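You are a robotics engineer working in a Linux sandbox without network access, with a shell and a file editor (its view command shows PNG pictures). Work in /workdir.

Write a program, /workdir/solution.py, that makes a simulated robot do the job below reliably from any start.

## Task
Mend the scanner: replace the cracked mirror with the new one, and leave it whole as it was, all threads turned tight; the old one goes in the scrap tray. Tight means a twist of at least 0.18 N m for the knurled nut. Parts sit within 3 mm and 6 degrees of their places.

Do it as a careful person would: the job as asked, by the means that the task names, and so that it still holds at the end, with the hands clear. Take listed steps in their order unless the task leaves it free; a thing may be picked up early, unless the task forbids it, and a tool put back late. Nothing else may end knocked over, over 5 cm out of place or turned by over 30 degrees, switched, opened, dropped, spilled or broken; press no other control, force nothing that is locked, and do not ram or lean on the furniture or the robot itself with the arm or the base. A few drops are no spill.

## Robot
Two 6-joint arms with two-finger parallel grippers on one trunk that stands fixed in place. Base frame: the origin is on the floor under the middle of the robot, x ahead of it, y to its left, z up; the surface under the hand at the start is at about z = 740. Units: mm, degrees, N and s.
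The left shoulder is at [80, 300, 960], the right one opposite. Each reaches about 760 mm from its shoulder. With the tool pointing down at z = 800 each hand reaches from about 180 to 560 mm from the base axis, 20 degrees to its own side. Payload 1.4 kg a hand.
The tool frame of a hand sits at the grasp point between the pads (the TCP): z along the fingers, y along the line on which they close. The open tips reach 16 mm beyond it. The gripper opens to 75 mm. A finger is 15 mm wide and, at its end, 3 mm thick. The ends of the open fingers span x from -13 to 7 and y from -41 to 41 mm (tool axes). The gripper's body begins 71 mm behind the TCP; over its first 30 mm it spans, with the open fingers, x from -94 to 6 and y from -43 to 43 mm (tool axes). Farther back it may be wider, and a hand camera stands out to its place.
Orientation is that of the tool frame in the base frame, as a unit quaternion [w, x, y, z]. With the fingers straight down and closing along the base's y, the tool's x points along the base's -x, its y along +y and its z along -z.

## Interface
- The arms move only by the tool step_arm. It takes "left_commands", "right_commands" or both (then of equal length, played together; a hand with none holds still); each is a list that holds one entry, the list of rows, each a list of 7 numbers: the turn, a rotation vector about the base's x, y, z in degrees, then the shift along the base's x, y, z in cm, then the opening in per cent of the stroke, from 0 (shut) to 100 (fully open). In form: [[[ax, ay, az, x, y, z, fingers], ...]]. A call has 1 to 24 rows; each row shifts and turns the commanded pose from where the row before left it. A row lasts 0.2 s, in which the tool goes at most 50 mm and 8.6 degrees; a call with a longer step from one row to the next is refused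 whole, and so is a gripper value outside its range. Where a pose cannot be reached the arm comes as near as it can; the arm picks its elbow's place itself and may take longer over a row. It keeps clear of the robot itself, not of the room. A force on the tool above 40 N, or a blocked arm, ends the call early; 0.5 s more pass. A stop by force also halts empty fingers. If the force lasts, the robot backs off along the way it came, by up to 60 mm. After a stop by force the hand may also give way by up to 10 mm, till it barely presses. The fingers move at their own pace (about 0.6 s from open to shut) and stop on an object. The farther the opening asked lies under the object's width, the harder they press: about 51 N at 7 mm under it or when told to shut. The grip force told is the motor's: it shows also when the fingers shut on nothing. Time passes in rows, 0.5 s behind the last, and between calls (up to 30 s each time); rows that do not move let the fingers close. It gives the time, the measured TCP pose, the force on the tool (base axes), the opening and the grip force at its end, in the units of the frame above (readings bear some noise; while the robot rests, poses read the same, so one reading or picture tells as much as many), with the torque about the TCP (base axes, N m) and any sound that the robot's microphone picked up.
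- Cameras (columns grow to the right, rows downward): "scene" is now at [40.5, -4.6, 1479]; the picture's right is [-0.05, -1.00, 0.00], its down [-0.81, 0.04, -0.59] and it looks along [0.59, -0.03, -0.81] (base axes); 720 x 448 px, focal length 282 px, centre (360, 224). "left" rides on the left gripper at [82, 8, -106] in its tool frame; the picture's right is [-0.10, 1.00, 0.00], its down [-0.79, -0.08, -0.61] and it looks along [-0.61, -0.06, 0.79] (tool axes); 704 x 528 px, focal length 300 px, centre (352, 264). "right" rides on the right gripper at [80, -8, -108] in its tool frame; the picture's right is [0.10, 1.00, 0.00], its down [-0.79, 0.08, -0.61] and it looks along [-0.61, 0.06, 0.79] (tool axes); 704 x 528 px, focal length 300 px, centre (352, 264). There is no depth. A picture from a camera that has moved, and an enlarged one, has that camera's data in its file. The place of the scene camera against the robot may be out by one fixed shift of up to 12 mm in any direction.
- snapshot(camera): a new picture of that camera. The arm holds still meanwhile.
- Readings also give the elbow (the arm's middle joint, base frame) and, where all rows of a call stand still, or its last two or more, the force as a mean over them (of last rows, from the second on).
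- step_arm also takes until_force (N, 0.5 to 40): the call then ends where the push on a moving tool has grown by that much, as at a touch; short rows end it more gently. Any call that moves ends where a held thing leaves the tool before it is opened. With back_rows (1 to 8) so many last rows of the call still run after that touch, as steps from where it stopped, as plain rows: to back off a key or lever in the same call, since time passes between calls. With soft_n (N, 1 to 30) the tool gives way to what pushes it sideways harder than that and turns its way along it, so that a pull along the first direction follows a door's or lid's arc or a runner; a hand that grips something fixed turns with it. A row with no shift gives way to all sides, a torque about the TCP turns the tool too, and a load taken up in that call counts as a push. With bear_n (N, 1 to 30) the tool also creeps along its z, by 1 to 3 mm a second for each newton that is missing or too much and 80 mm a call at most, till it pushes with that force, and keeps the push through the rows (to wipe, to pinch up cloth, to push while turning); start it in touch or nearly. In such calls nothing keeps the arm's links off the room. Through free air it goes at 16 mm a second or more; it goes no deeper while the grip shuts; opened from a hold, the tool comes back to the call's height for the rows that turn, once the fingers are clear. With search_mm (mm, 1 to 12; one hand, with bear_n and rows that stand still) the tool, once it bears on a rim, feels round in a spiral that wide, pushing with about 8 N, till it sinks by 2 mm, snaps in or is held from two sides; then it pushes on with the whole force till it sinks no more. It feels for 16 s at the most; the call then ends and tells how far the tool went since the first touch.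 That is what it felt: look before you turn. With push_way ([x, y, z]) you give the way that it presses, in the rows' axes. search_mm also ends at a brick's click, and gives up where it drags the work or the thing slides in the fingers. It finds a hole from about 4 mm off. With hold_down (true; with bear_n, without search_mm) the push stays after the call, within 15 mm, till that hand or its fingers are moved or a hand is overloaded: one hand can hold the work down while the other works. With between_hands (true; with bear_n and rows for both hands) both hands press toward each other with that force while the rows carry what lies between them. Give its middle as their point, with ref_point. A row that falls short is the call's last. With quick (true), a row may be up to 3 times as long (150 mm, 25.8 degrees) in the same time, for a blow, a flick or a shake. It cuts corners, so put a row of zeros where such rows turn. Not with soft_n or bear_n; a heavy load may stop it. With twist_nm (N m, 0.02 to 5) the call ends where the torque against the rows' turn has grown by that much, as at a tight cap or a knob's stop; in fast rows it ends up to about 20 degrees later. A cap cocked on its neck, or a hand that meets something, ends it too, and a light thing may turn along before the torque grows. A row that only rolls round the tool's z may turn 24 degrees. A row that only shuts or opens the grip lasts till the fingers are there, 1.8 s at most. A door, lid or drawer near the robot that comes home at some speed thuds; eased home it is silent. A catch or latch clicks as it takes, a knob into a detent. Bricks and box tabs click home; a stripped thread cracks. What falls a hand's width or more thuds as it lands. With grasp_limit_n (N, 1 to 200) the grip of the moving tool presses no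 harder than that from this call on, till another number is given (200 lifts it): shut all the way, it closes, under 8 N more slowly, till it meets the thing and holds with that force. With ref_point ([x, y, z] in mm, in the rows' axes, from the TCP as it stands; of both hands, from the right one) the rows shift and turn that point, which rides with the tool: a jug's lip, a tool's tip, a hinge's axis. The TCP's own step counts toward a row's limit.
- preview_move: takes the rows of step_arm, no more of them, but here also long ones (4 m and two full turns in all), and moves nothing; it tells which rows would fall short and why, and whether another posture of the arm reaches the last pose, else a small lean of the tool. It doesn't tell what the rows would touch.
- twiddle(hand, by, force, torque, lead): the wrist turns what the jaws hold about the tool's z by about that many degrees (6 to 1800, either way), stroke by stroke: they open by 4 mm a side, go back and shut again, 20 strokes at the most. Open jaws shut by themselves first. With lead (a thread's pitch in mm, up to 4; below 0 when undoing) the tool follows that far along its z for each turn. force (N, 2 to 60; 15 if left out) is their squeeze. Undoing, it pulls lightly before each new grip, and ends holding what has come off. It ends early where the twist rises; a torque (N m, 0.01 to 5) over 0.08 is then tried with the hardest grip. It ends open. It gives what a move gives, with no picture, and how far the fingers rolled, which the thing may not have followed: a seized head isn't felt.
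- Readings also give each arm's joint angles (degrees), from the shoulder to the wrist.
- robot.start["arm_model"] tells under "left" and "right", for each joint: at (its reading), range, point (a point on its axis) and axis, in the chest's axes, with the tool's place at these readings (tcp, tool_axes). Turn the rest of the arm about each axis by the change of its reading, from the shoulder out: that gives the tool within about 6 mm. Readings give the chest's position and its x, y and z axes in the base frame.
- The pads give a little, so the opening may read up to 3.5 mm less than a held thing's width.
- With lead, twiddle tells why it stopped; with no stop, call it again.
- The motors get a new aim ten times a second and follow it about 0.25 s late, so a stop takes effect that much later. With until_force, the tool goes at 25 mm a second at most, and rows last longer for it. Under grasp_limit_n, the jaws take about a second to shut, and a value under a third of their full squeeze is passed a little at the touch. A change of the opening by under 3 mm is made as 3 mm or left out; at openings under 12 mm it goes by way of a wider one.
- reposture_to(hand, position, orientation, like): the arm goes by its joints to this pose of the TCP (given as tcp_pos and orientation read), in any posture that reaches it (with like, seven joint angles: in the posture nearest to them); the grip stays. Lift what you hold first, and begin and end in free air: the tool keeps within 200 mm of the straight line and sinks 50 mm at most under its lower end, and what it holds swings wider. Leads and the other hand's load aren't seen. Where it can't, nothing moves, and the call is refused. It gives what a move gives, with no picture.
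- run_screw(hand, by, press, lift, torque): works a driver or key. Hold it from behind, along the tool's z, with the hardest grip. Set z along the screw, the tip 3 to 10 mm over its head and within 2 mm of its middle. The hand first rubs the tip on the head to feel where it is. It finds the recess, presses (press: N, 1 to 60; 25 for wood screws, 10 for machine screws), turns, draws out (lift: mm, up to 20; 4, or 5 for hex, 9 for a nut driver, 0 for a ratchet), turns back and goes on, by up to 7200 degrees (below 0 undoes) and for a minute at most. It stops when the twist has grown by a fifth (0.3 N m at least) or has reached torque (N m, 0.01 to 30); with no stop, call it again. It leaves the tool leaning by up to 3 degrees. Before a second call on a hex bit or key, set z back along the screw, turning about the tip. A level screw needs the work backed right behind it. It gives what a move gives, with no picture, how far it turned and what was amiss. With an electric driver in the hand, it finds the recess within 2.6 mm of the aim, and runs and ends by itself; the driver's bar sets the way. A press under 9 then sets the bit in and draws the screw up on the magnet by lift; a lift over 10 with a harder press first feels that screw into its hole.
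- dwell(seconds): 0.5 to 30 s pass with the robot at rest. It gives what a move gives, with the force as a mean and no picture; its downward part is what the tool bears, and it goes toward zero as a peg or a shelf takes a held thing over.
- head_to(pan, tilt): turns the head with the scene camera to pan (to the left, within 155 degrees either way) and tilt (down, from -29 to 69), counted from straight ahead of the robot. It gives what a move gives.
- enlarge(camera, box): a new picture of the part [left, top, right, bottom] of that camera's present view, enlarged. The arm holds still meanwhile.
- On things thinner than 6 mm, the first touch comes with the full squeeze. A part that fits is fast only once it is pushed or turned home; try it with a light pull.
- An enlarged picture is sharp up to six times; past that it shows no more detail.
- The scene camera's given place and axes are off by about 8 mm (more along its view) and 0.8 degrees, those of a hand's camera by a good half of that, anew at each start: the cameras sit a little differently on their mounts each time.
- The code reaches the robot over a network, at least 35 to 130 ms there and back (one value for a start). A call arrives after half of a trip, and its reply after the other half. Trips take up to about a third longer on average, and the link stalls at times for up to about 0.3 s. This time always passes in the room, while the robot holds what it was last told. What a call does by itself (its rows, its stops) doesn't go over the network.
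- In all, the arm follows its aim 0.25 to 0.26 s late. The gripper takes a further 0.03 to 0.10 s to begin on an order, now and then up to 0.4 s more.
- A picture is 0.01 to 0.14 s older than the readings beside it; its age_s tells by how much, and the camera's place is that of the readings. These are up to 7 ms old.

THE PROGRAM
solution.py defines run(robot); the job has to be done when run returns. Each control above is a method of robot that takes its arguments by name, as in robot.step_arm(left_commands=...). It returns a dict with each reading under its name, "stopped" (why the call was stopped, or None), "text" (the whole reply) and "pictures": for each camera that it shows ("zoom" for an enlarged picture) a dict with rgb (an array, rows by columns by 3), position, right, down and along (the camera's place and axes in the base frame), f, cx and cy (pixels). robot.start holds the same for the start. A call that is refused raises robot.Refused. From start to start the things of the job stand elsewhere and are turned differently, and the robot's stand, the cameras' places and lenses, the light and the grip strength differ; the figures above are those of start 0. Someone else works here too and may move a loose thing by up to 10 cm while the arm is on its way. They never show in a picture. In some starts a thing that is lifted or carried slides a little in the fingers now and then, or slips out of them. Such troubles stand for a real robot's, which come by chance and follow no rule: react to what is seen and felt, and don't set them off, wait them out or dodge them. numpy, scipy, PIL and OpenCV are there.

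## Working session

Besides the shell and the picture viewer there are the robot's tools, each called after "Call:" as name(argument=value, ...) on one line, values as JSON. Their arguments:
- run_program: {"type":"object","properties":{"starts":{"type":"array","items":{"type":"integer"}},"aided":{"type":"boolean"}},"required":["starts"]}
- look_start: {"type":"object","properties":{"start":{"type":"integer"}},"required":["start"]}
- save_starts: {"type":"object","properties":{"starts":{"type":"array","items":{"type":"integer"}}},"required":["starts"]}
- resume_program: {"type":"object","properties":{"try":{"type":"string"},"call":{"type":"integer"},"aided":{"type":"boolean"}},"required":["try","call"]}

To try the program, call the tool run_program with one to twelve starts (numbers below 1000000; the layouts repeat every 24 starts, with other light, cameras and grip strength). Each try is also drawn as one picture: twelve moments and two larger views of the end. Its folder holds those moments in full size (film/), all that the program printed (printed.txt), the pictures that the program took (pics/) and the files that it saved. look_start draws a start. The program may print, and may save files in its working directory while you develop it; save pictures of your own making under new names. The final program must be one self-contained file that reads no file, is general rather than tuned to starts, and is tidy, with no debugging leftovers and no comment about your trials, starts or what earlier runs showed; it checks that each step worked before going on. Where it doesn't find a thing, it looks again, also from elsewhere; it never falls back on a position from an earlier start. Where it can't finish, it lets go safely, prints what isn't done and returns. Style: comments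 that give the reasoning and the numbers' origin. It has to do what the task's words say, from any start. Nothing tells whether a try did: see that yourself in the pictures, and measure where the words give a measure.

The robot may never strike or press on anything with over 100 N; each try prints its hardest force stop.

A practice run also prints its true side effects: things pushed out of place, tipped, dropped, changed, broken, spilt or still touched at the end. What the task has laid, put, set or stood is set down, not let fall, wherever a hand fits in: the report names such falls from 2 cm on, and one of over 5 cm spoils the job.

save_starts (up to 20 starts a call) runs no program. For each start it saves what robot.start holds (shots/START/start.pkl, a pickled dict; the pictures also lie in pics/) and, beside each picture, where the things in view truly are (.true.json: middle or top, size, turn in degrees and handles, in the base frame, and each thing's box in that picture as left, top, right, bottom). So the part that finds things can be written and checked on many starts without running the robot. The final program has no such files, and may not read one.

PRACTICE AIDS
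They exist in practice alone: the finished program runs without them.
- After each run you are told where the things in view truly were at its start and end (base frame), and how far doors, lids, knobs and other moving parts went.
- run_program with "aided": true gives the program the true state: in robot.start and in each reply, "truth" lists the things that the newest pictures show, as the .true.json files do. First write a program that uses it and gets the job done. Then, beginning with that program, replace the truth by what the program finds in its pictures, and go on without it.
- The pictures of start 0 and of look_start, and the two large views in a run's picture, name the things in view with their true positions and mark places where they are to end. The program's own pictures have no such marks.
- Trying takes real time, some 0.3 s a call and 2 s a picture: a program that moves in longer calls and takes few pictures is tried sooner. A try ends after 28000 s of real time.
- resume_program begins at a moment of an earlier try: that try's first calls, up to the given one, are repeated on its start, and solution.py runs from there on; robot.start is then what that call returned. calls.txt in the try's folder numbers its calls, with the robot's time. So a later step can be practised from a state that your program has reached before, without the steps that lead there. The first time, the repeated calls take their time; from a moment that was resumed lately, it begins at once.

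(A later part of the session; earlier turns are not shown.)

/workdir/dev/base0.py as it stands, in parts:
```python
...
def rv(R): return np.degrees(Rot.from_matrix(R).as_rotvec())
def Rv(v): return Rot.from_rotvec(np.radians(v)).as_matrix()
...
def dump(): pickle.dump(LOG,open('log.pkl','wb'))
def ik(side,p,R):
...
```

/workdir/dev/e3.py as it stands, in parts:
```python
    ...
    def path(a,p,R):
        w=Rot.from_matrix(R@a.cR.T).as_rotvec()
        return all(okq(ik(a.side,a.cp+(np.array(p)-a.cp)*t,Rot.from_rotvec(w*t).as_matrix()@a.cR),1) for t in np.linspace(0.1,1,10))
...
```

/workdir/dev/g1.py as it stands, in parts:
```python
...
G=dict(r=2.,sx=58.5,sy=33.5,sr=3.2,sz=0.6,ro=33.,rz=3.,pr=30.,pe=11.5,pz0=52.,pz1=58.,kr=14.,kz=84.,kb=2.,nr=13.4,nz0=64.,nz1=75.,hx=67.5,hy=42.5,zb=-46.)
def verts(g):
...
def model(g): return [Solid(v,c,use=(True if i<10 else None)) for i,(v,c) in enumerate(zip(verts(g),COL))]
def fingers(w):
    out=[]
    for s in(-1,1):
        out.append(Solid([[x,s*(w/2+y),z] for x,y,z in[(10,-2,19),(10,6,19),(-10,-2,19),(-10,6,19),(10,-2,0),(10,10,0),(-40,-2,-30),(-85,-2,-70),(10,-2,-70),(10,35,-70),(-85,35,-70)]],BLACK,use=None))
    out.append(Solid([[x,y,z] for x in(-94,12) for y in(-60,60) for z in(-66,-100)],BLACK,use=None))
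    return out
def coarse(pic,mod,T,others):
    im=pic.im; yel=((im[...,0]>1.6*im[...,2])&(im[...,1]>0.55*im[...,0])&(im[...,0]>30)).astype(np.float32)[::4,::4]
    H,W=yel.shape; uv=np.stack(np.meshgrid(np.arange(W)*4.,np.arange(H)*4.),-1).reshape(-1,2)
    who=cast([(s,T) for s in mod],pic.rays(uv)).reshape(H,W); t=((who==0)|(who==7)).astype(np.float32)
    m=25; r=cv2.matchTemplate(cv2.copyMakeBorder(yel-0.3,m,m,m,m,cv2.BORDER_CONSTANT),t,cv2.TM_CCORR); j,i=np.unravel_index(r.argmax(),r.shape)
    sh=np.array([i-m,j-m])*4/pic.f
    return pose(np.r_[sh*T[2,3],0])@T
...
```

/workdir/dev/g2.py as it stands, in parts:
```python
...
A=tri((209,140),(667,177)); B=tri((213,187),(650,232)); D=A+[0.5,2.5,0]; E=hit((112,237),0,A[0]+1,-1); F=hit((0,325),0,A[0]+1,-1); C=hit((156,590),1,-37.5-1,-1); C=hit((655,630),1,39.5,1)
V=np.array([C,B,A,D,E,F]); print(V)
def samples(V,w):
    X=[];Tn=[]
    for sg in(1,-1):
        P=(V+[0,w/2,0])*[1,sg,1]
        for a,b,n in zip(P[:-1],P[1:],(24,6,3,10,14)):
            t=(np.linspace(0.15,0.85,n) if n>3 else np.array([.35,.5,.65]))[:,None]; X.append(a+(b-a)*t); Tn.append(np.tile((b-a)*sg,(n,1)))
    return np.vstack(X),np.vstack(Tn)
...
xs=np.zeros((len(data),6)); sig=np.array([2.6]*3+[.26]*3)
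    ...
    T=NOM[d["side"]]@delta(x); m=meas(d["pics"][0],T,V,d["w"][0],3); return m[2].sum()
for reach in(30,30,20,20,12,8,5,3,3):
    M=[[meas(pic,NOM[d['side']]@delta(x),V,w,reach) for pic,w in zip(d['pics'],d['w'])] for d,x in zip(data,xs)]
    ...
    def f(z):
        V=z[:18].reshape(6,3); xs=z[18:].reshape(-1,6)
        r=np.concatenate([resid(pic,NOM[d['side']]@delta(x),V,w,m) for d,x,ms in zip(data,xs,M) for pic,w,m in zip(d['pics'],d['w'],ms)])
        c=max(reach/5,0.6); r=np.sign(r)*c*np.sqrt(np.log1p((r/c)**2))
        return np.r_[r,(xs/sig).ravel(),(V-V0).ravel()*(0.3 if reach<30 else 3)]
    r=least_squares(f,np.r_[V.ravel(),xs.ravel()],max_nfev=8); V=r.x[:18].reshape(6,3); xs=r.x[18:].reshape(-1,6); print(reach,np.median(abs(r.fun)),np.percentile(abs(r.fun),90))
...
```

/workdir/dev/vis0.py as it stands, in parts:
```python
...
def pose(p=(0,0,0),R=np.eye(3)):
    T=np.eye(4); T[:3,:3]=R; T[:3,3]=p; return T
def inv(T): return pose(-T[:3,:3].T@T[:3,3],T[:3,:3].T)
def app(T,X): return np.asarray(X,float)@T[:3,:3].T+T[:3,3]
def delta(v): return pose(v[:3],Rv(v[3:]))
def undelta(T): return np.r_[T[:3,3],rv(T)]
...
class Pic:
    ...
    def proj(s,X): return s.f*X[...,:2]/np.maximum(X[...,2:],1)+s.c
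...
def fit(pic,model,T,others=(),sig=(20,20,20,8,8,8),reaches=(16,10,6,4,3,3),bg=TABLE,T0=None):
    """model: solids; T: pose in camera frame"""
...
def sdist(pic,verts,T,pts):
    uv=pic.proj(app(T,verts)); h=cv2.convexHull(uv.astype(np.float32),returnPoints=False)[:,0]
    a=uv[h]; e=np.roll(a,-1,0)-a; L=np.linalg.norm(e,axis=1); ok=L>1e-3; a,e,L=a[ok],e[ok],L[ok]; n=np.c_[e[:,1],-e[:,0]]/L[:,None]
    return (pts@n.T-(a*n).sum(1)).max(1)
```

View /tmp/a.png

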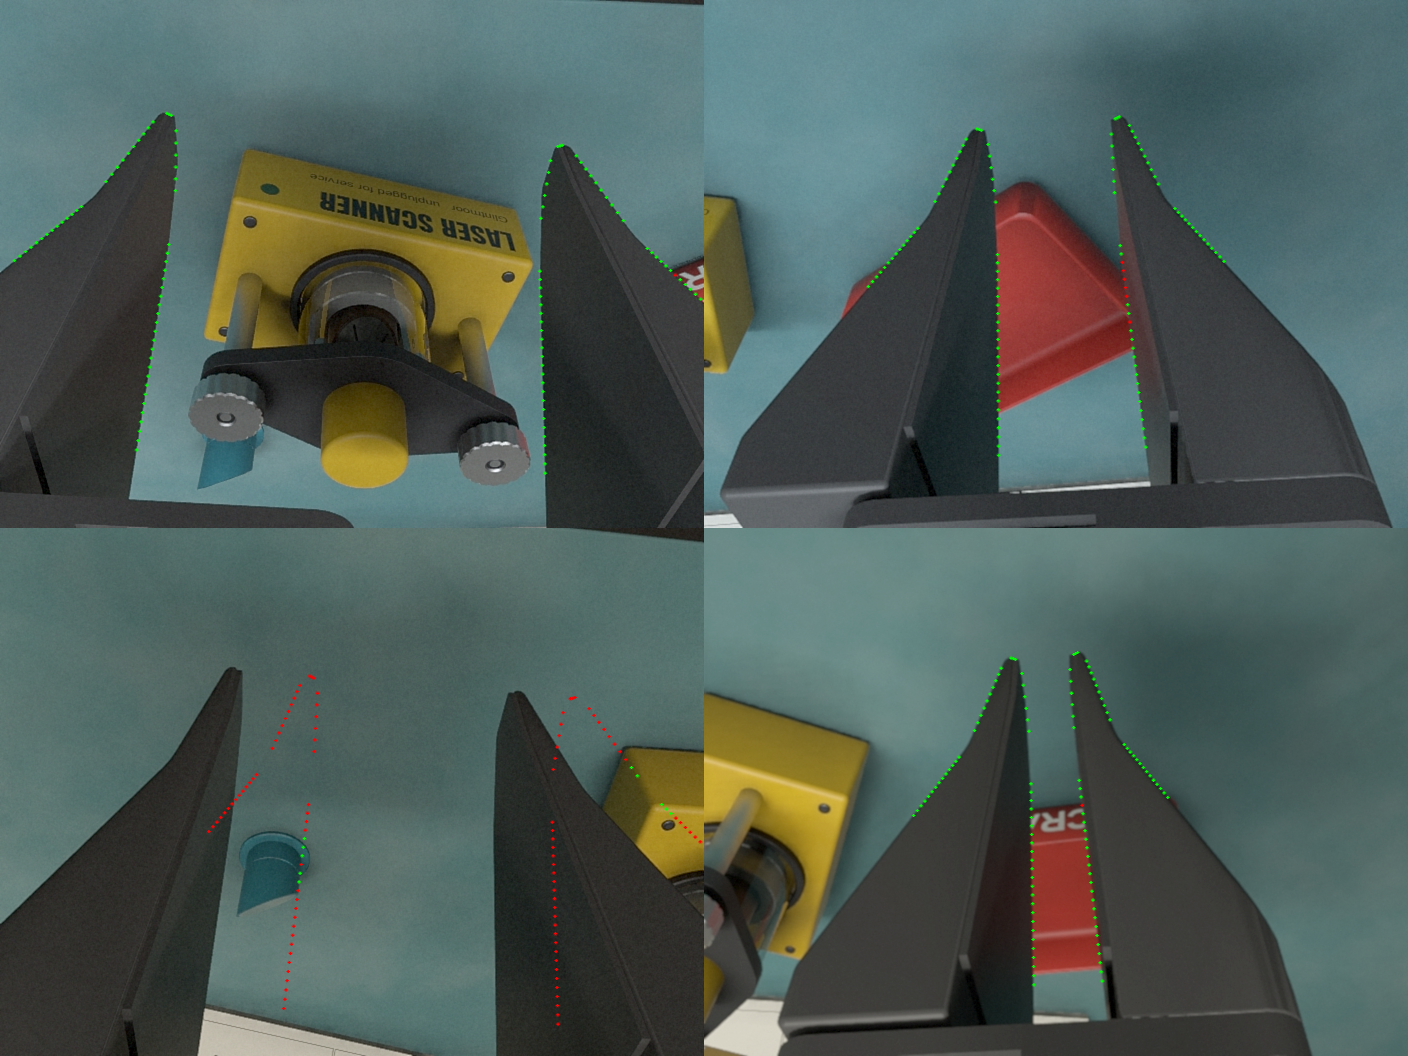

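```bash
cd /workdir; python3 - <<'E'
s=open('dev/g2.py').read()
s=s.replace("V=np.array([C,B,A,D,E,F]); print(V)","V=np.array([[-48.97,2.08,-34.54],[-11.71,-0.38,7.17],[3.82,-0.02,14.45],[5.08,2.69,14.51],[5.29,7.62,-13.8],[5.54,15.49,-33.08]])+[1,0,1]")
s=s.replace("for reach in(30,30,20,20,12,8,5,3,3):","""for k,d in enumerate(data):
    pic=d['pics'][0]; X,Tn=samples(V,d['w'][0]); N=NOM[d['side']]; Xc=app(inv(N),X); uv=pic.proj(Xc); t=pic.proj(app(inv(N),X+Tn*.01))-uv; t/=np.linalg.norm(t,axis=1)[:,None]; n=np.c_[t[:,1],-t[:,0]]
    g=np.stack(np.meshgrid(*[np.arange(-12,12.1,0.75)]*2,np.arange(-12,12.1,2)),-1).reshape(-1,3)
    P=pic.proj(Xc[None]-g[:,None]); gray=np.log(pic.im[...,1]+8)
    f=lambda Q: cv2.remap(gray,Q[...,0].astype('f4'),Q[...,1].astype('f4'),1,borderMode=cv2.BORDER_REPLICATE)
    sc=np.clip(f(P+3*n)-f(P-3*n),-.3,.3).mean(1); xs[k,:3]=g[sc.argmax()]; print(xs[k,:3],sc.max())
for reach in(8,5,3,3,3):""")
s=s.replace("(V-V0).ravel()*(0.3 if reach<30 else 3)]","(V-V0).ravel()*0.1]")
open('dev/g2.py','w').write(s)
E
time python3 dev/g2.py | tail -23
cat > dev/g3.py <<'E'
import sys; sys.path.insert(0,'/workdir/dev')
from g1 import *
G.update(r=3.,sx=58.5,sy=33.5,sr=3.3,sz=0.4,ro=32.8,rz=4.3,pr=29.8,pe=11.8,pz0=52.,pz1=60.,kr=16,kz=83.5,kb=1.5,nr=13.36,nz0=65.3,nz1=74.5,hy=42.5,zb=-45.5)
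V_,NOM,CAM=pickle.load(open('/workdir/dev/fing.pkl','rb'))
views=[]
for s in (2,4,5,7,8,9,10):
    L=pickle.load(open(f'/workdir/runs/005_start{s}/log.pkl','rb')); tr=[t for t in L[0]['o']['truth'] if t['name']=='scanner body'][0]
    B=pose([*tr['centre'][:2],786],Rv([0,0,tr['yaw']]))
    for l in L:
        if l['name']=='zoom':
            pic=Pic(l['pics']['zoom']); tool=pose(l['p'],l['R']); C=CAM[s,l['side']]
            views.append(dict(pic=pic,tool=tool,T=inv(tool@C)@B,oth=[(so,inv(C)) for so in fingers(l['w'])],q=l['q'],s=s,side=l['side'],B=B,C=C,cp=l['cp'],cR=l['cR'],F=l['o'].get('F')))
mod=model(G)
for v in views:
    v['T']=coarse(v['pic'],mod,v['T'],v['oth']); v['T'],v['i']=fit(v['pic'],mod,v['T'],v['oth'],reaches=(20,16,12,8,6,4,3))
print(np.round([v['i']['share'] for v in views],2))
sub=[v for v in views if v['i']['share']>0.8][::6]
keys=[k for k in G if k not in('hx','pz0','sz')]
for it in range(3):
    mod=model(G)
    for v in sub: v['T'],v['i']=fit(v['pic'],mod,v['T'],v['oth'],reaches=(4,4))
    def res(x):
        g=dict(G); g.update(zip(keys,x)); V=verts(g); out=[(x[:len(keys)]-x0[:len(keys)])*0.3]
        for k,v in enumerate(sub):
            T=v['T']@delta(x[len(keys)+6*k:][:6]); i=v['i']
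            for j in np.unique(i['ids']): out.append(sdist(v['pic'],V[j],T,i['pts'][(i['ids']==j)&(i['st']>4)]))
        return np.concatenate(out)
    x0=np.r_[[G[k] for k in keys],np.zeros(6*len(sub))]
    r=least_squares(res,x0,loss='cauchy',f_scale=0.6,max_nfev=6)
    G.update(zip(keys,r.x))
    for k,v in enumerate(sub): v['T']=v['T']@delta(r.x[len(keys)+6*k:][:6])
    print({k:round(float(x),2) for k,x in G.items()},np.median(abs(r.fun)))
mod=model(G)
for v in views:
    v['T'],v['i']=fit(v['pic'],mod,v['T'],v['oth'],reaches=(4,3,3)); v['share']=v['i']['share']; v['cov']=v['i']['cov']
pickle.dump([{k:x for k,x in v.items() if k not in('pic','oth','i')} for v in views],open('/workdir/dev/views.pkl','wb'))
E
time python3 dev/g3.py
```

```text
3 0.18584158755021216 0.4901178333312253
3 0.1870665205936045 0.48671386762161106
[[-47.71   2.02 -33.78]
 [-12.43  -0.32   5.7 ]
 [  4.07  -0.09  14.07]
 [  5.36   2.69  14.12]
 [  5.54   7.63 -14.14]
 [  5.81  15.03 -32.32]]
[[-1.48 -0.82 -0.38 -0.07 -0.44  0.11]
 [ 1.79  0.73 -1.76  0.   -0.28  0.01]
 [-1.97 -1.52  6.3   0.43 -0.06  0.03]
 [ 2.33  2.55 -1.9  -0.04  0.33  0.27]
 [-3.33 -4.53  6.25  0.34 -0.33 -0.03]
 [-0.38  1.08  1.33  0.13 -0.01  0.5 ]
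 [-3.12 -0.26 -5.93  0.32 -0.06 -0.08]
 [ 2.1   0.42 -2.12  0.2  -0.13  0.  ]
 [-0.66  4.92  1.09 -0.07 -0.06 -0.37]
 [ 2.67  2.76 -4.97 -0.18 -0.46  0.39]
 [ 4.36  4.8   0.57 -0.34  0.42  0.45]
 [-0.89 -2.3  -3.16 -0.13  0.03 -0.1 ]
 [-1.02 -7.91  0.86 -0.34 -0.23 -0.04]
 [-4.25 -0.75  3.18 -0.14  0.06  0.27]]
[-0.27 -0.06 -0.05  0.01 -0.09  0.1 ] [2.47 3.33 3.53 0.23 0.25 0.24]
[0.91 0.94 0.9  0.6  0.94 0.84 0.95 0.97 0.95 0.84 0.92 0.93 0.94 0.94 0.9  0.94 0.92 0.95 0.93 0.92 0.92 0.92 0.95 0.94 0.91 0.94 0.92 0.94 0.59 0.94 0.95 0.94 0.92 0.79 0.93 0.92 0.93 0.83 0.9
 0.91 0.89 0.88 0.89 0.94 0.95 0.92 0.94 0.94 0.94 0.91 0.94 0.96 0.94 0.96 0.93 0.97 0.94 0.88 0.94 0.94 0.94 0.92 0.93 0.93 0.92 0.97 0.94 0.92 0.94 0.95 0.91 0.91 0.89 0.93 0.93 0.91 0.92 0.91
 0.97 0.95 0.88 0.95 0.89 0.91 0.9  0.88 0.93 0.91 0.94 0.68 0.94 0.82 0.95 0.89 0.93 0.92 0.92 0.86 0.92 0.88 0.79 0.92 0.92 0.89 0.55 0.96 0.94 0.92 0.95 0.94 0.66 0.61 0.96 0.96 0.67 0.98 0.97
 0.94 0.93 0.73 0.96 0.95 0.73 0.65 0.96 0.91 0.94 0.9  0.88 0.91 0.87 0.97 0.97 0.65 0.91 0.84 0.97 0.96 0.97 0.58 0.74 0.92 0.94 0.96 0.93 0.56 0.7  0.97 0.96 0.9  0.68 0.97 0.93 0.92]
{'r': 3.19, 'sx': 58.07, 'sy': 33.04, 'sr': 2.72, 'sz': 0.4, 'ro': 32.7, 'rz': 4.52, 'pr': 29.68, 'pe': 11.72, 'pz0': 52.0, 'pz1': 60.11, 'kr': 16.0, 'kz': 83.95, 'kb': 1.58, 'nr': 13.34, 'nz0': 65.47, 'nz1': 74.6, 'hx': 67.5, 'hy': 42.53, 'zb': -44.62} 0.18195783255299602
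{'r': 3.72, 'sx': 58.0, 'sy': 32.97, 'sr': 2.77, 'sz': 0.4, 'ro': 32.6, 'rz': 4.7, 'pr': 29.65, 'pe': 11.72, 'pz0': 52.0, 'pz1': 59.77, 'kr': 15.98, 'kz': 83.91, 'kb': 2.15, 'nr': 13.31, 'nz0': 65.12, 'nz1': 74.24, 'hx': 67.5, 'hy': 42.51, 'zb': -44.36} 0.15733779023071293
{'r': 3.73, 'sx': 57.99, 'sy': 32.97, 'sr': 2.77, 'sz': 0.4, 'ro': 32.6, 'rz': 4.7, 'pr': 29.65, 'pe': 11.72, 'pz0': 52.0, 'pz1': 59.77, 'kr': 15.98, 'kz': 83.93, 'kb': 2.21, 'nr': 13.3, 'nz0': 65.09, 'nz1': 74.24, 'hx': 67.5, 'hy': 42.51, 'zb': -44.35} 0.15737330469490018
real	0m49.988s
user	0m56.751s
sys	0m0.504s

real	1m19.849s
user	1m54.482s
sys	0m4.426s
```

```bash
cd /workdir; cat > dev/g4.py <<'E'
import sys; sys.path.insert(0,'/workdir/dev')
from vis0 import *
from base0 import ik
import pickle
views=[v for v in pickle.load(open('/workdir/dev/views.pkl','rb')) if v['share']>0.8]
def chain(side,T):
    q=ik(side,T[:3,3],T[:3,:3]); b=np.array([60,300 if side=='left' else -300,960.]); Rz=Rv([0,0,q[0]]); y=Rz[:,1]
    d=lambda a: Rz@[np.sin(np.radians(a)),0,np.cos(np.radians(a))]
    S=b+Rz[:,0]*20; E=S+264*d(q[1]); W5=E+252.2*d(q[1]+q[2]-13.75); W=W5+74*d(q[1]+q[2]+q[3])
    return q,[(b,np.array([0,0,1.])),(S,y),(E,y),(W5,y),(W,d(q[1]+q[2]+q[3]-90)),(W,T[:3,2])],(S,E,W5,W)
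def feats(v):
    T=v['tool']; p=T[:3,3]; q,ax,(S,E,W5,W)=chain(v['side'],T)
    J=np.array([np.r_[np.radians(np.cross(a,p-o)),a] for o,a in ax]).T
    masses=[((S+E)/2,1.2,1),((E+W5)/2,1.0,2),(W5,0.4,2),(W,0.4,3),(W+T[:3,2]*70,0.8,5)]
    tau=np.array([sum(m*9.81*np.cross((c-o)/1000,[0,0,-1])@a for c,m,k in masses if k>=j) for j,(o,a) in enumerate(ax)])
    dc=np.r_[p-v['cp'],rv(T[:3,:3]@v['cR'].T)]; dq=np.linalg.solve(J,dc)
    Z=np.zeros((3,3)); I=np.eye(3); R=T[:3,:3]
    return dict(dq=J,bt=np.r_[I,Z],tt=np.r_[R,Z],tr=np.r_[Z,R],br=np.r_[np.radians(np.cross(I,p-v['B'][:3,3]).T),I],sag=(J*tau)[:,1:5],lag=J*np.tanh(dq/0.05),gain=J*(q-[0,30,80,60,0,0])/50,byaw=np.r_[np.radians(np.cross(I,p-v['B'][:3,3]).T),I][:,2:])
for v in views:
    v['f']=feats(v); tt=v['B']@inv(v['T'])@inv(v['C']); v['e']=np.r_[tt[:3,3]-v['tool'][:3,3],rv(tt[:3,:3]@v['tool'][:3,:3].T)]
SIG=dict(dq=3,bt=20,tt=5,tr=1,br=2,sag=.5,lag=.1,gain=.5,byaw=.3)
W=np.array([1/.3]*3+[1/.12]*3)
def run(keys,show=False):
    R=[];LOO=[]
    for s in sorted({v['s'] for v in views}):
        vs=[v for v in views if v['s']==s and v['side']=='right']
        A=[np.hstack([v['f'][k] for k in keys])*W[:,None] for v in vs]; b=[v['e']*W for v in vs]; P=np.diag(np.concatenate([[1/SIG[k]**2]*vs[0]['f'][k].shape[1] for k in keys]))
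        H=sum(a.T@a for a in A)+P; g=sum(a.T@y for a,y in zip(A,b)); x=np.linalg.solve(H,g)
        R+=[(y-a@x)/W for a,y in zip(A,b)]; LOO+=[(y-a@np.linalg.solve(H-a.T@a,g-a.T@y))/W for a,y in zip(A,b)]
        if show: print(s,'mean e',np.mean([v['e'] for v in vs],0),'\n   ',x)
    print(keys,'rms',np.sqrt(np.mean(np.square(R),0)),'loo',np.sqrt(np.mean(np.square(LOO),0)))
if __name__=='__main__':
    run(['bt','br']); run(['dq','bt','byaw']); run(['dq','bt','byaw','tt']); run(['dq','bt','br','tt','tr'],True); run(['dq','bt','byaw','tt','tr','sag'],True); run(['dq','bt','byaw','tt','tr','lag']); run(['dq','bt','byaw','tt','tr','gain']);run(['dq','bt','br','tt','tr','sag','lag','gain'])
E
python3 dev/g4.py
```

```text
['bt', 'br'] rms [1.73 1.74 2.64 0.44 0.33 0.36] loo [1.88 1.89 2.87 0.46 0.35 0.38]
['dq', 'bt', 'byaw'] rms [1.   0.8  0.82 0.19 0.19 0.15] loo [1.22 0.91 0.91 0.21 0.2  0.16]
['dq', 'bt', 'byaw', 'tt'] rms [0.93 0.72 0.79 0.18 0.19 0.15] loo [1.25 1.   0.89 0.2  0.2  0.16]
2 mean e [ 0.03 -5.25 -4.46  0.08  3.13 -1.6 ] 
    [-0.77  1.05  0.42  2.45  2.    1.08 15.42 -2.7   3.49 -0.35 -1.17  0.26  0.87  0.14 -0.2   0.09 -0.09  0.12]
4 mean e [  2.15 -11.94  -8.4   -2.44   4.61   0.37] 
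    [-0.74  0.89  0.03  4.96  1.03 -0.47 20.86  1.36 -1.83 -0.1  -0.78  0.43  0.74  0.24 -1.64 -0.04 -0.   -0.06]
5 mean e [ 0.45 -4.22 -6.27 -1.11  0.74  0.72] 
    [-0.19  1.09  0.04  1.19  0.53 -0.4   7.77 -0.03  4.88  0.02 -1.23  0.36  0.56  0.03  0.3   0.05 -0.12 -0.04]
7 mean e [ 1.88 -5.17 -5.07 -2.65  1.12  1.19] 
    [ 0.16  1.21 -0.08  2.45 -1.35 -0.9  12.63  3.93  4.25  0.35 -1.28  0.29  0.15 -0.04 -0.99  0.04  0.   -0.1 ]
8 mean e [-1.47 -2.52 -3.45  1.62  2.03 -0.14] 
    [-0.44  0.87  0.33  0.75  2.6   0.34  6.55 -4.51  5.75  0.15 -0.66  0.35  0.64  0.77  1.49  0.02 -0.09  0.01]
9 mean e [-2.02  2.08 -1.25  2.14 -1.51 -1.17] 
    [-0.3   0.26  0.65 -2.39  1.76  1.04 -5.74 -4.52  4.26 -0.17 -0.66  0.03 -0.08  0.41  1.38 -0.18  0.02  0.1 ]
10 mean e [ 0.66 -3.27 -3.33 -1.85 -0.3  -0.34] 
    [ 0.09  0.95  0.41  0.65 -1.27  0.48  6.45  2.83  2.32  0.27 -1.16  0.1   0.33 -0.02 -1.97  0.01 -0.19  0.05]
['dq', 'bt', 'br', 'tt', 'tr'] rms [0.93 0.68 0.73 0.13 0.17 0.12] loo [1.23 0.94 0.9  0.16 0.2  0.14]
2 mean e [ 0.03 -5.25 -4.46  0.08  3.13 -1.6 ] 
    [-0.42 -1.56  0.79  2.97  1.22  1.14 14.1  -1.38 -5.41  0.01  0.72  0.31  1.8   0.01  0.    0.12  0.1  -0.06  0.88 -0.14]
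4 mean e [  2.15 -11.94  -8.4   -2.44   4.61   0.37] 
    [-0.27 -0.28 -0.96  5.18  0.56 -0.49 19.81 -0.6  -6.13  0.02  0.66  0.32  0.88 -0.02  0.03 -0.06  0.04  0.15  0.56  0.21]
5 mean e [ 0.45 -4.22 -6.27 -1.11  0.74  0.72] 
    [ 0.16 -1.32  1.83  1.4  -0.16 -0.57  6.8   0.07 -6.32  0.01  0.55  0.2   2.04  0.07 -0.07 -0.07  0.06 -0.26  0.53 -0.34]
7 mean e [ 1.88 -5.17 -5.07 -2.65  1.12  1.19] 
    [ 0.45 -1.23  0.78  2.6  -1.67 -0.95 11.18  2.36 -6.14  0.01  0.24 -0.11  1.71 -0.   -0.   -0.1   0.06 -0.09  0.55  0.18]
8 mean e [-1.47 -2.52 -3.45  1.62  2.03 -0.14] 
    [-0.09  0.22 -1.97  0.31  2.48  0.34  4.79 -7.41  5.48  0.01  0.54  0.72  4.01  0.04 -0.08  0.02  0.01  0.49 -0.14 -0.07]
9 mean e [-2.02  2.08 -1.25  2.14 -1.51 -1.17] 
    [-0.18 -0.66  0.57 -2.15  1.45  1.07 -7.26 -3.86 -0.06  0.   -0.04  0.52  1.56 -0.15 -0.    0.1   0.03 -0.    0.25 -0.49]
10 mean e [ 0.66 -3.27 -3.33 -1.85 -0.3  -0.34] 
    [ 0.18 -0.94  1.98  0.88 -1.68  0.47  4.1   3.36 -7.18  0.    0.39 -0.05 -3.19  0.   -0.21  0.05  0.05 -0.27  0.32  0.13]
['dq', 'bt', 'byaw', 'tt', 'tr', 'sag'] rms [0.91 0.68 0.77 0.17 0.15 0.15] loo [1.29 0.98 0.92 0.2  0.18 0.16]
['dq', 'bt', 'byaw', 'tt', 'tr', 'lag'] rms [0.88 0.68 0.74 0.17 0.18 0.14] loo [1.31 1.03 0.9  0.21 0.2  0.17]
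['dq', 'bt', 'byaw', 'tt', 'tr', 'gain'] rms [0.89 0.66 0.75 0.16 0.15 0.15] loo [1.33 0.99 0.88 0.19 0.18 0.18]
['dq', 'bt', 'br', 'tt', 'tr', 'sag', 'lag', 'gain'] rms [0.8  0.62 0.68 0.12 0.16 0.11] loo [1.33 1.08 0.95 0.14 0.2  0.17]
```

```bash
cd /workdir; python3 - <<'E'
import sys; sys.path.insert(0,'/workdir/dev')
from vis0 import *
import pickle
views=pickle.load(open('/workdir/dev/views.pkl','rb')); V_,NOM,CAM=pickle.load(open('/workdir/dev/fing.pkl','rb'))
k=0
for s in (2,4,5,7,8,9,10):
    L=pickle.load(open(f'/workdir/runs/005_start{s}/log.pkl','rb')); qp={}
    for l in L:
        if l['name']=='zoom':
            N=pose([80,-8 if l['side']=='right' else 8,-108],NOM[l['side']][:3,:3])
            views[k]['tool0']=views[k].get('tool0',views[k]['tool']); views[k]['tool']=Pic(l['pics']['zoom']).T@inv(N); views[k]['qprev']=qp.get(l['side'],l['q']); qp[l['side']]=l['q']; k+=1
pickle.dump(views,open('/workdir/dev/views.pkl','wb'))
d=np.array([undelta(inv(v['tool0'])@v['tool']) for v in views]); print(d.mean(0),d.std(0))
E
cat > dev/g5.py <<'E'
from g4 import *
for v in views:
    dq=(v['q']-v['qprev'])[[0,1,3,4,5,6]]*[1,1,1,1,-1,1]
    v['f']['back']=v['f']['dq']*np.sign(dq); v['f']['sag2']=v['f']['sag'][:,:2]
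SIG.update(back=.2,sag2=.3)
run(['dq','bt','byaw','tt']);run(['dq','bt','byaw','tt','tr','sag']); run(['dq','bt','byaw','tt','sag2','back'],True); run(['dq','bt','byaw','tt','sag2','lag']);run(['dq','bt','br','tt','tr','sag','back','gain'])
E
cd dev; python3 g5.py
```

```text
[-0.2   0.09  0.15  0.   -0.01  0.  ] [0.3  0.31 0.23 0.08 0.07 0.06]
['dq', 'bt', 'byaw', 'tt'] rms [0.94 0.72 0.78 0.17 0.18 0.15] loo [1.25 0.98 0.87 0.19 0.2  0.16]
['dq', 'bt', 'byaw', 'tt', 'tr', 'sag'] rms [0.91 0.68 0.77 0.16 0.15 0.15] loo [1.3  0.97 0.89 0.19 0.17 0.17]
2 mean e [-0.51 -5.59 -4.34  0.02  3.2  -1.63] 
    [-0.47 -1.54 -0.48  3.09  1.18  1.25 12.92 -1.4  -7.84  0.01  0.18  0.06 -1.29  0.12  0.15 -0.14 -0.07 -0.01 -0.04  0.02 -0.01]
4 mean e [  1.8  -11.91  -8.13  -2.35   4.56   0.41] 
    [-0.28  0.05 -1.7   4.99  0.62 -0.58 18.9  -1.05 -5.25  0.02  0.76  0.29  0.09  0.03  0.3  -0.02 -0.02  0.01 -0.05 -0.03 -0.1 ]
5 mean e [ 0.43 -4.02 -6.01 -1.06  0.66  0.76] 
    [ 0.25 -0.92 -0.24  1.27 -0.24 -0.58  5.73 -1.12 -5.14  0.01  0.65  0.09  1.44  0.06  0.08 -0.04 -0.05 -0.02 -0.04 -0.02  0.01]
7 mean e [ 1.58 -5.62 -5.05 -2.68  1.19  1.17] 
    [ 0.43 -0.25 -1.07  2.59 -1.66 -1.05  9.33  1.35 -6.3   0.01  0.31 -0.19 -0.81  0.02  0.17 -0.05 -0.03 -0.02 -0.04 -0.04 -0.  ]
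8 mean e [-1.28 -3.02 -3.2   1.55  2.02 -0.14] 
    [-0.14  0.65 -0.93  1.53  2.39  0.32  4.82 -7.53 -1.66  0.01  0.78  0.72  2.18 -0.04  0.07 -0.06  0.18  0.05 -0.17 -0.04  0.03]
9 mean e [-2.14  2.39 -0.93  2.17 -1.59 -1.15] 
    [-0.21 -0.7   0.34 -2.39  1.57  1.14 -7.34 -3.66  0.32 -0.    0.18  0.27  1.03  0.03  0.08 -0.03 -0.03 -0.01 -0.    0.05  0.01]
10 mean e [ 0.67 -3.21 -3.16 -1.82 -0.32 -0.4 ] 
    [ 0.28 -0.44  1.24  0.86 -1.68  0.69  2.69  1.84 -7.46  0.    0.66 -0.27 -3.45  0.03 -0.22 -0.1  -0.01  0.01  0.01 -0.03  0.  ]
['dq', 'bt', 'byaw', 'tt', 'sag2', 'back'] rms [0.87 0.61 0.69 0.17 0.17 0.12] loo [1.38 0.99 1.06 0.2  0.2  0.15]
['dq', 'bt', 'byaw', 'tt', 'sag2', 'lag'] rms [0.84 0.68 0.74 0.18 0.18 0.14] loo [1.29 1.07 0.92 0.21 0.2  0.17]
['dq', 'bt', 'br', 'tt', 'tr', 'sag', 'back', 'gain'] rms [0.83 0.55 0.62 0.09 0.14 0.1 ] loo [1.42 1.03 1.1  0.13 0.19 0.16]
```

```bash
cd /workdir/dev; cat > g6.py <<'E'
from g4 import *
from scipy.optimize import least_squares
for v in views:
    v['ch']=chain(v['side'],v['tool']); v['tt']=v['B']@inv(v['T'])@inv(v['C']); q=v['ch'][0]
    v['tau']=np.r_[0,(v['f']['sag'][3:]*v['f']['dq'][3:,1:5]).sum(0),0]
    v['dir']=np.sign((v['q']-v['qprev'])[[0,1,3,4,5,6]]*[1,1,1,1,-1,1])
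def pred(v,P):
    q,ax,_=v['ch']; dq=P['dq']+P.get('sag',0)*v['tau']+P.get('back',0)*v['dir']+P.get('gain',0)*(q-[0,30,80,60,0,0])/50
    T=np.eye(4)
    for (o,a),d in zip(ax,dq):
        R=Rv(a*d); T=T@pose(o-R@o,R)
    c=v['B'][:3,3]; R=Rv(P.get('br',np.zeros(3))+[0,0,P['by'][0]])
    return pose(P['bt']+c-R@c,R)@T@v['tool']@pose(P.get('tt',np.zeros(3)),Rv(P.get('tr',np.zeros(3))))
SG=dict(dq=[3]*6,bt=[20]*3,by=[.3],tt=[3]*3,tr=[.3]*3,sag=[.3]*6,back=[.2]*6,gain=[.5]*6,br=[1]*3)
def go(keys,show=False):
    R=[];X=[]
    for s in sorted({v['s'] for v in views}):
        vs=[v for v in views if v['s']==s and v['side']=='right']; sg=np.concatenate([SG[k] for k in keys]); ix=np.cumsum([0]+[len(SG[k]) for k in keys])
        def res(x):
            P={k:x[a:b] for k,a,b in zip(keys,ix,ix[1:])}; out=[]
            for v in vs:
                T=pred(v,P); out.append(np.r_[v['tt'][:3,3]-T[:3,3],rv(v['tt'][:3,:3]@T[:3,:3].T)])
            return np.array(out)
        r=least_squares(lambda x:np.r_[(res(x)*W).ravel(),x/sg],np.zeros(len(sg))); R+=list(res(r.x)); X.append(r.x)
        if show: print(s,r.x)
        if show and s==4: print(np.c_[res(r.x),[v['ch'][0] for v in vs],[v['share'] for v in vs]])
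    print(keys,np.sqrt(np.mean(np.square(R),0)),np.median(np.abs(R),0)); 
    if show: print(np.mean(X,0))
go(['dq','bt','by','tt']);go(['dq','bt','by','tt','tr','sag'],True);go(['dq','bt','by','tt','tr','back']);go(['dq','bt','by','tt','tr','gain','br'])
E
python3 g6.py
```

```text
['dq', 'bt', 'by', 'tt'] [0.94 0.72 0.78 0.17 0.18 0.15] [0.3  0.49 0.32 0.13 0.11 0.13]
2 [-0.47 -1.26  0.39  3.03  1.2   1.2  13.28 -1.52 -5.52  0.01  1.06 -0.02  1.46 -0.    0.01  0.01  0.    0.09 -0.02  0.76 -0.06  0.  ]
4 [-0.26 -0.17 -1.62  5.41  0.55 -0.6  19.15 -0.8  -8.12  0.02  0.87  0.18  0.72 -0.04  0.04 -0.01 -0.    0.04  0.21  0.42  0.1   0.  ]
[[  0.55  -0.46   0.49  -0.12  -0.16  -0.24  32.83  28.06  74.82  77.14   2.44  27.5    0.97]
 [ -0.11   0.62   0.61  -0.03   0.01   0.31  23.27  19.53 104.88  22.1    7.5   45.35   0.97]
 [ -0.53   0.85  -0.38  -0.15  -0.17  -0.06  40.99  41.28  56.73  82.92  -5.1   26.75   0.95]
 [ -0.39   0.42  -0.25  -0.23  -0.06  -0.05  37.97  34.46  65.46  81.19  -3.9   35.21   0.97]
 [  0.15  -1.79  -0.44   0.02  -0.01   0.12  36.18  12.69 106.57  40.73   3.16 104.01   0.96]
 [ -0.15  -0.07   0.43   0.06  -0.12  -0.02  27.76  25.8   81.82  72.47   4.59  78.12   0.97]
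 [ -0.45   0.39  -0.69  -0.25   0.01   0.23  44.13  21.46  88.27  48.4   -9.61  26.54   0.97]
 [ -0.05  -0.75   1.01   0.12   0.    -0.06  22.13  27.69  85.    57.25  -2.51  59.03   0.98]
 [ -0.32   1.11  -0.02   0.12  -0.14   0.08  21.74  23.62  79.92  77.02   3.58  75.95   0.99]
 [  0.27  -0.23  -0.13   0.08   0.13  -0.25  26.23  39.06  61.82  79.34  -3.02 -31.9    0.97]
 [  0.57  -0.64  -0.65  -0.11  -0.02  -0.2   40.    37.21  62.73  80.31  -2.31 -85.97   0.86]
 [  0.25   1.09  -0.38  -0.05  -0.03   0.25  38.52  -8.62 133.22  22.8   -2.59 -77.64   0.98]
 [ -0.18   0.17  -0.3   -0.16  -0.21   0.11  37.53  41.24  62.88  75.38   2.55   4.73   0.96]
 [  0.26  -0.49   0.46   0.1    0.11  -0.06  22.73  30.47  81.48  51.82   0.82   3.8    0.99]
 [  0.15  -0.24   0.24  -0.07   0.1   -0.13  30.88  37.89  61.    72.35   2.25 -93.47   0.87]]
5 [ 0.16 -1.29  1.    1.34 -0.17 -0.66  6.37  0.11 -5.78  0.01  0.72  0.11  2.6   0.07 -0.03 -0.01 -0.    0.06 -0.11  0.46 -0.18  0.  ]
7 [ 0.44 -1.04  0.62  2.61 -1.68 -0.99 10.77  2.17 -6.31  0.01  0.47 -0.19  1.29 -0.01  0.03 -0.01 -0.    0.05 -0.08  0.48  0.13  0.  ]
8 [-0.15  0.37 -1.48  0.5   2.43  0.26  5.09 -7.38  3.84  0.01  0.91  0.58  3.11  0.06 -0.07 -0.   -0.    0.    0.36 -0.14 -0.06  0.  ]
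9 [-0.22 -0.78  0.96 -2.35  1.49  1.15 -6.96 -3.39  0.55 -0.    0.14  0.38  1.55 -0.1  -0.03  0.01  0.    0.03 -0.03  0.17 -0.22  0.  ]
10 [ 0.17 -0.93  1.88  0.86 -1.67  0.56  4.01  3.45 -6.76  0.    0.65 -0.31 -2.81 -0.02 -0.18  0.01  0.    0.05 -0.25  0.06  0.11  0.  ]
['dq', 'bt', 'by', 'tt', 'tr', 'sag'] [0.91 0.68 0.76 0.17 0.15 0.15] [0.28 0.47 0.33 0.11 0.05 0.12]
[-0.05 -0.73  0.25  1.63  0.31  0.13  7.39 -1.05 -4.02  0.01  0.69  0.1   1.13 -0.01 -0.03  0.   -0.    0.04  0.01  0.32 -0.03  0.  ]
['dq', 'bt', 'by', 'tt', 'tr', 'back'] [0.87 0.64 0.69 0.16 0.18 0.12] [0.25 0.36 0.35 0.11 0.08 0.09]
['dq', 'bt', 'by', 'tt', 'tr', 'gain', 'br'] [0.89 0.64 0.71 0.11 0.14 0.12] [0.24 0.41 0.2  0.06 0.06 0.09]
```

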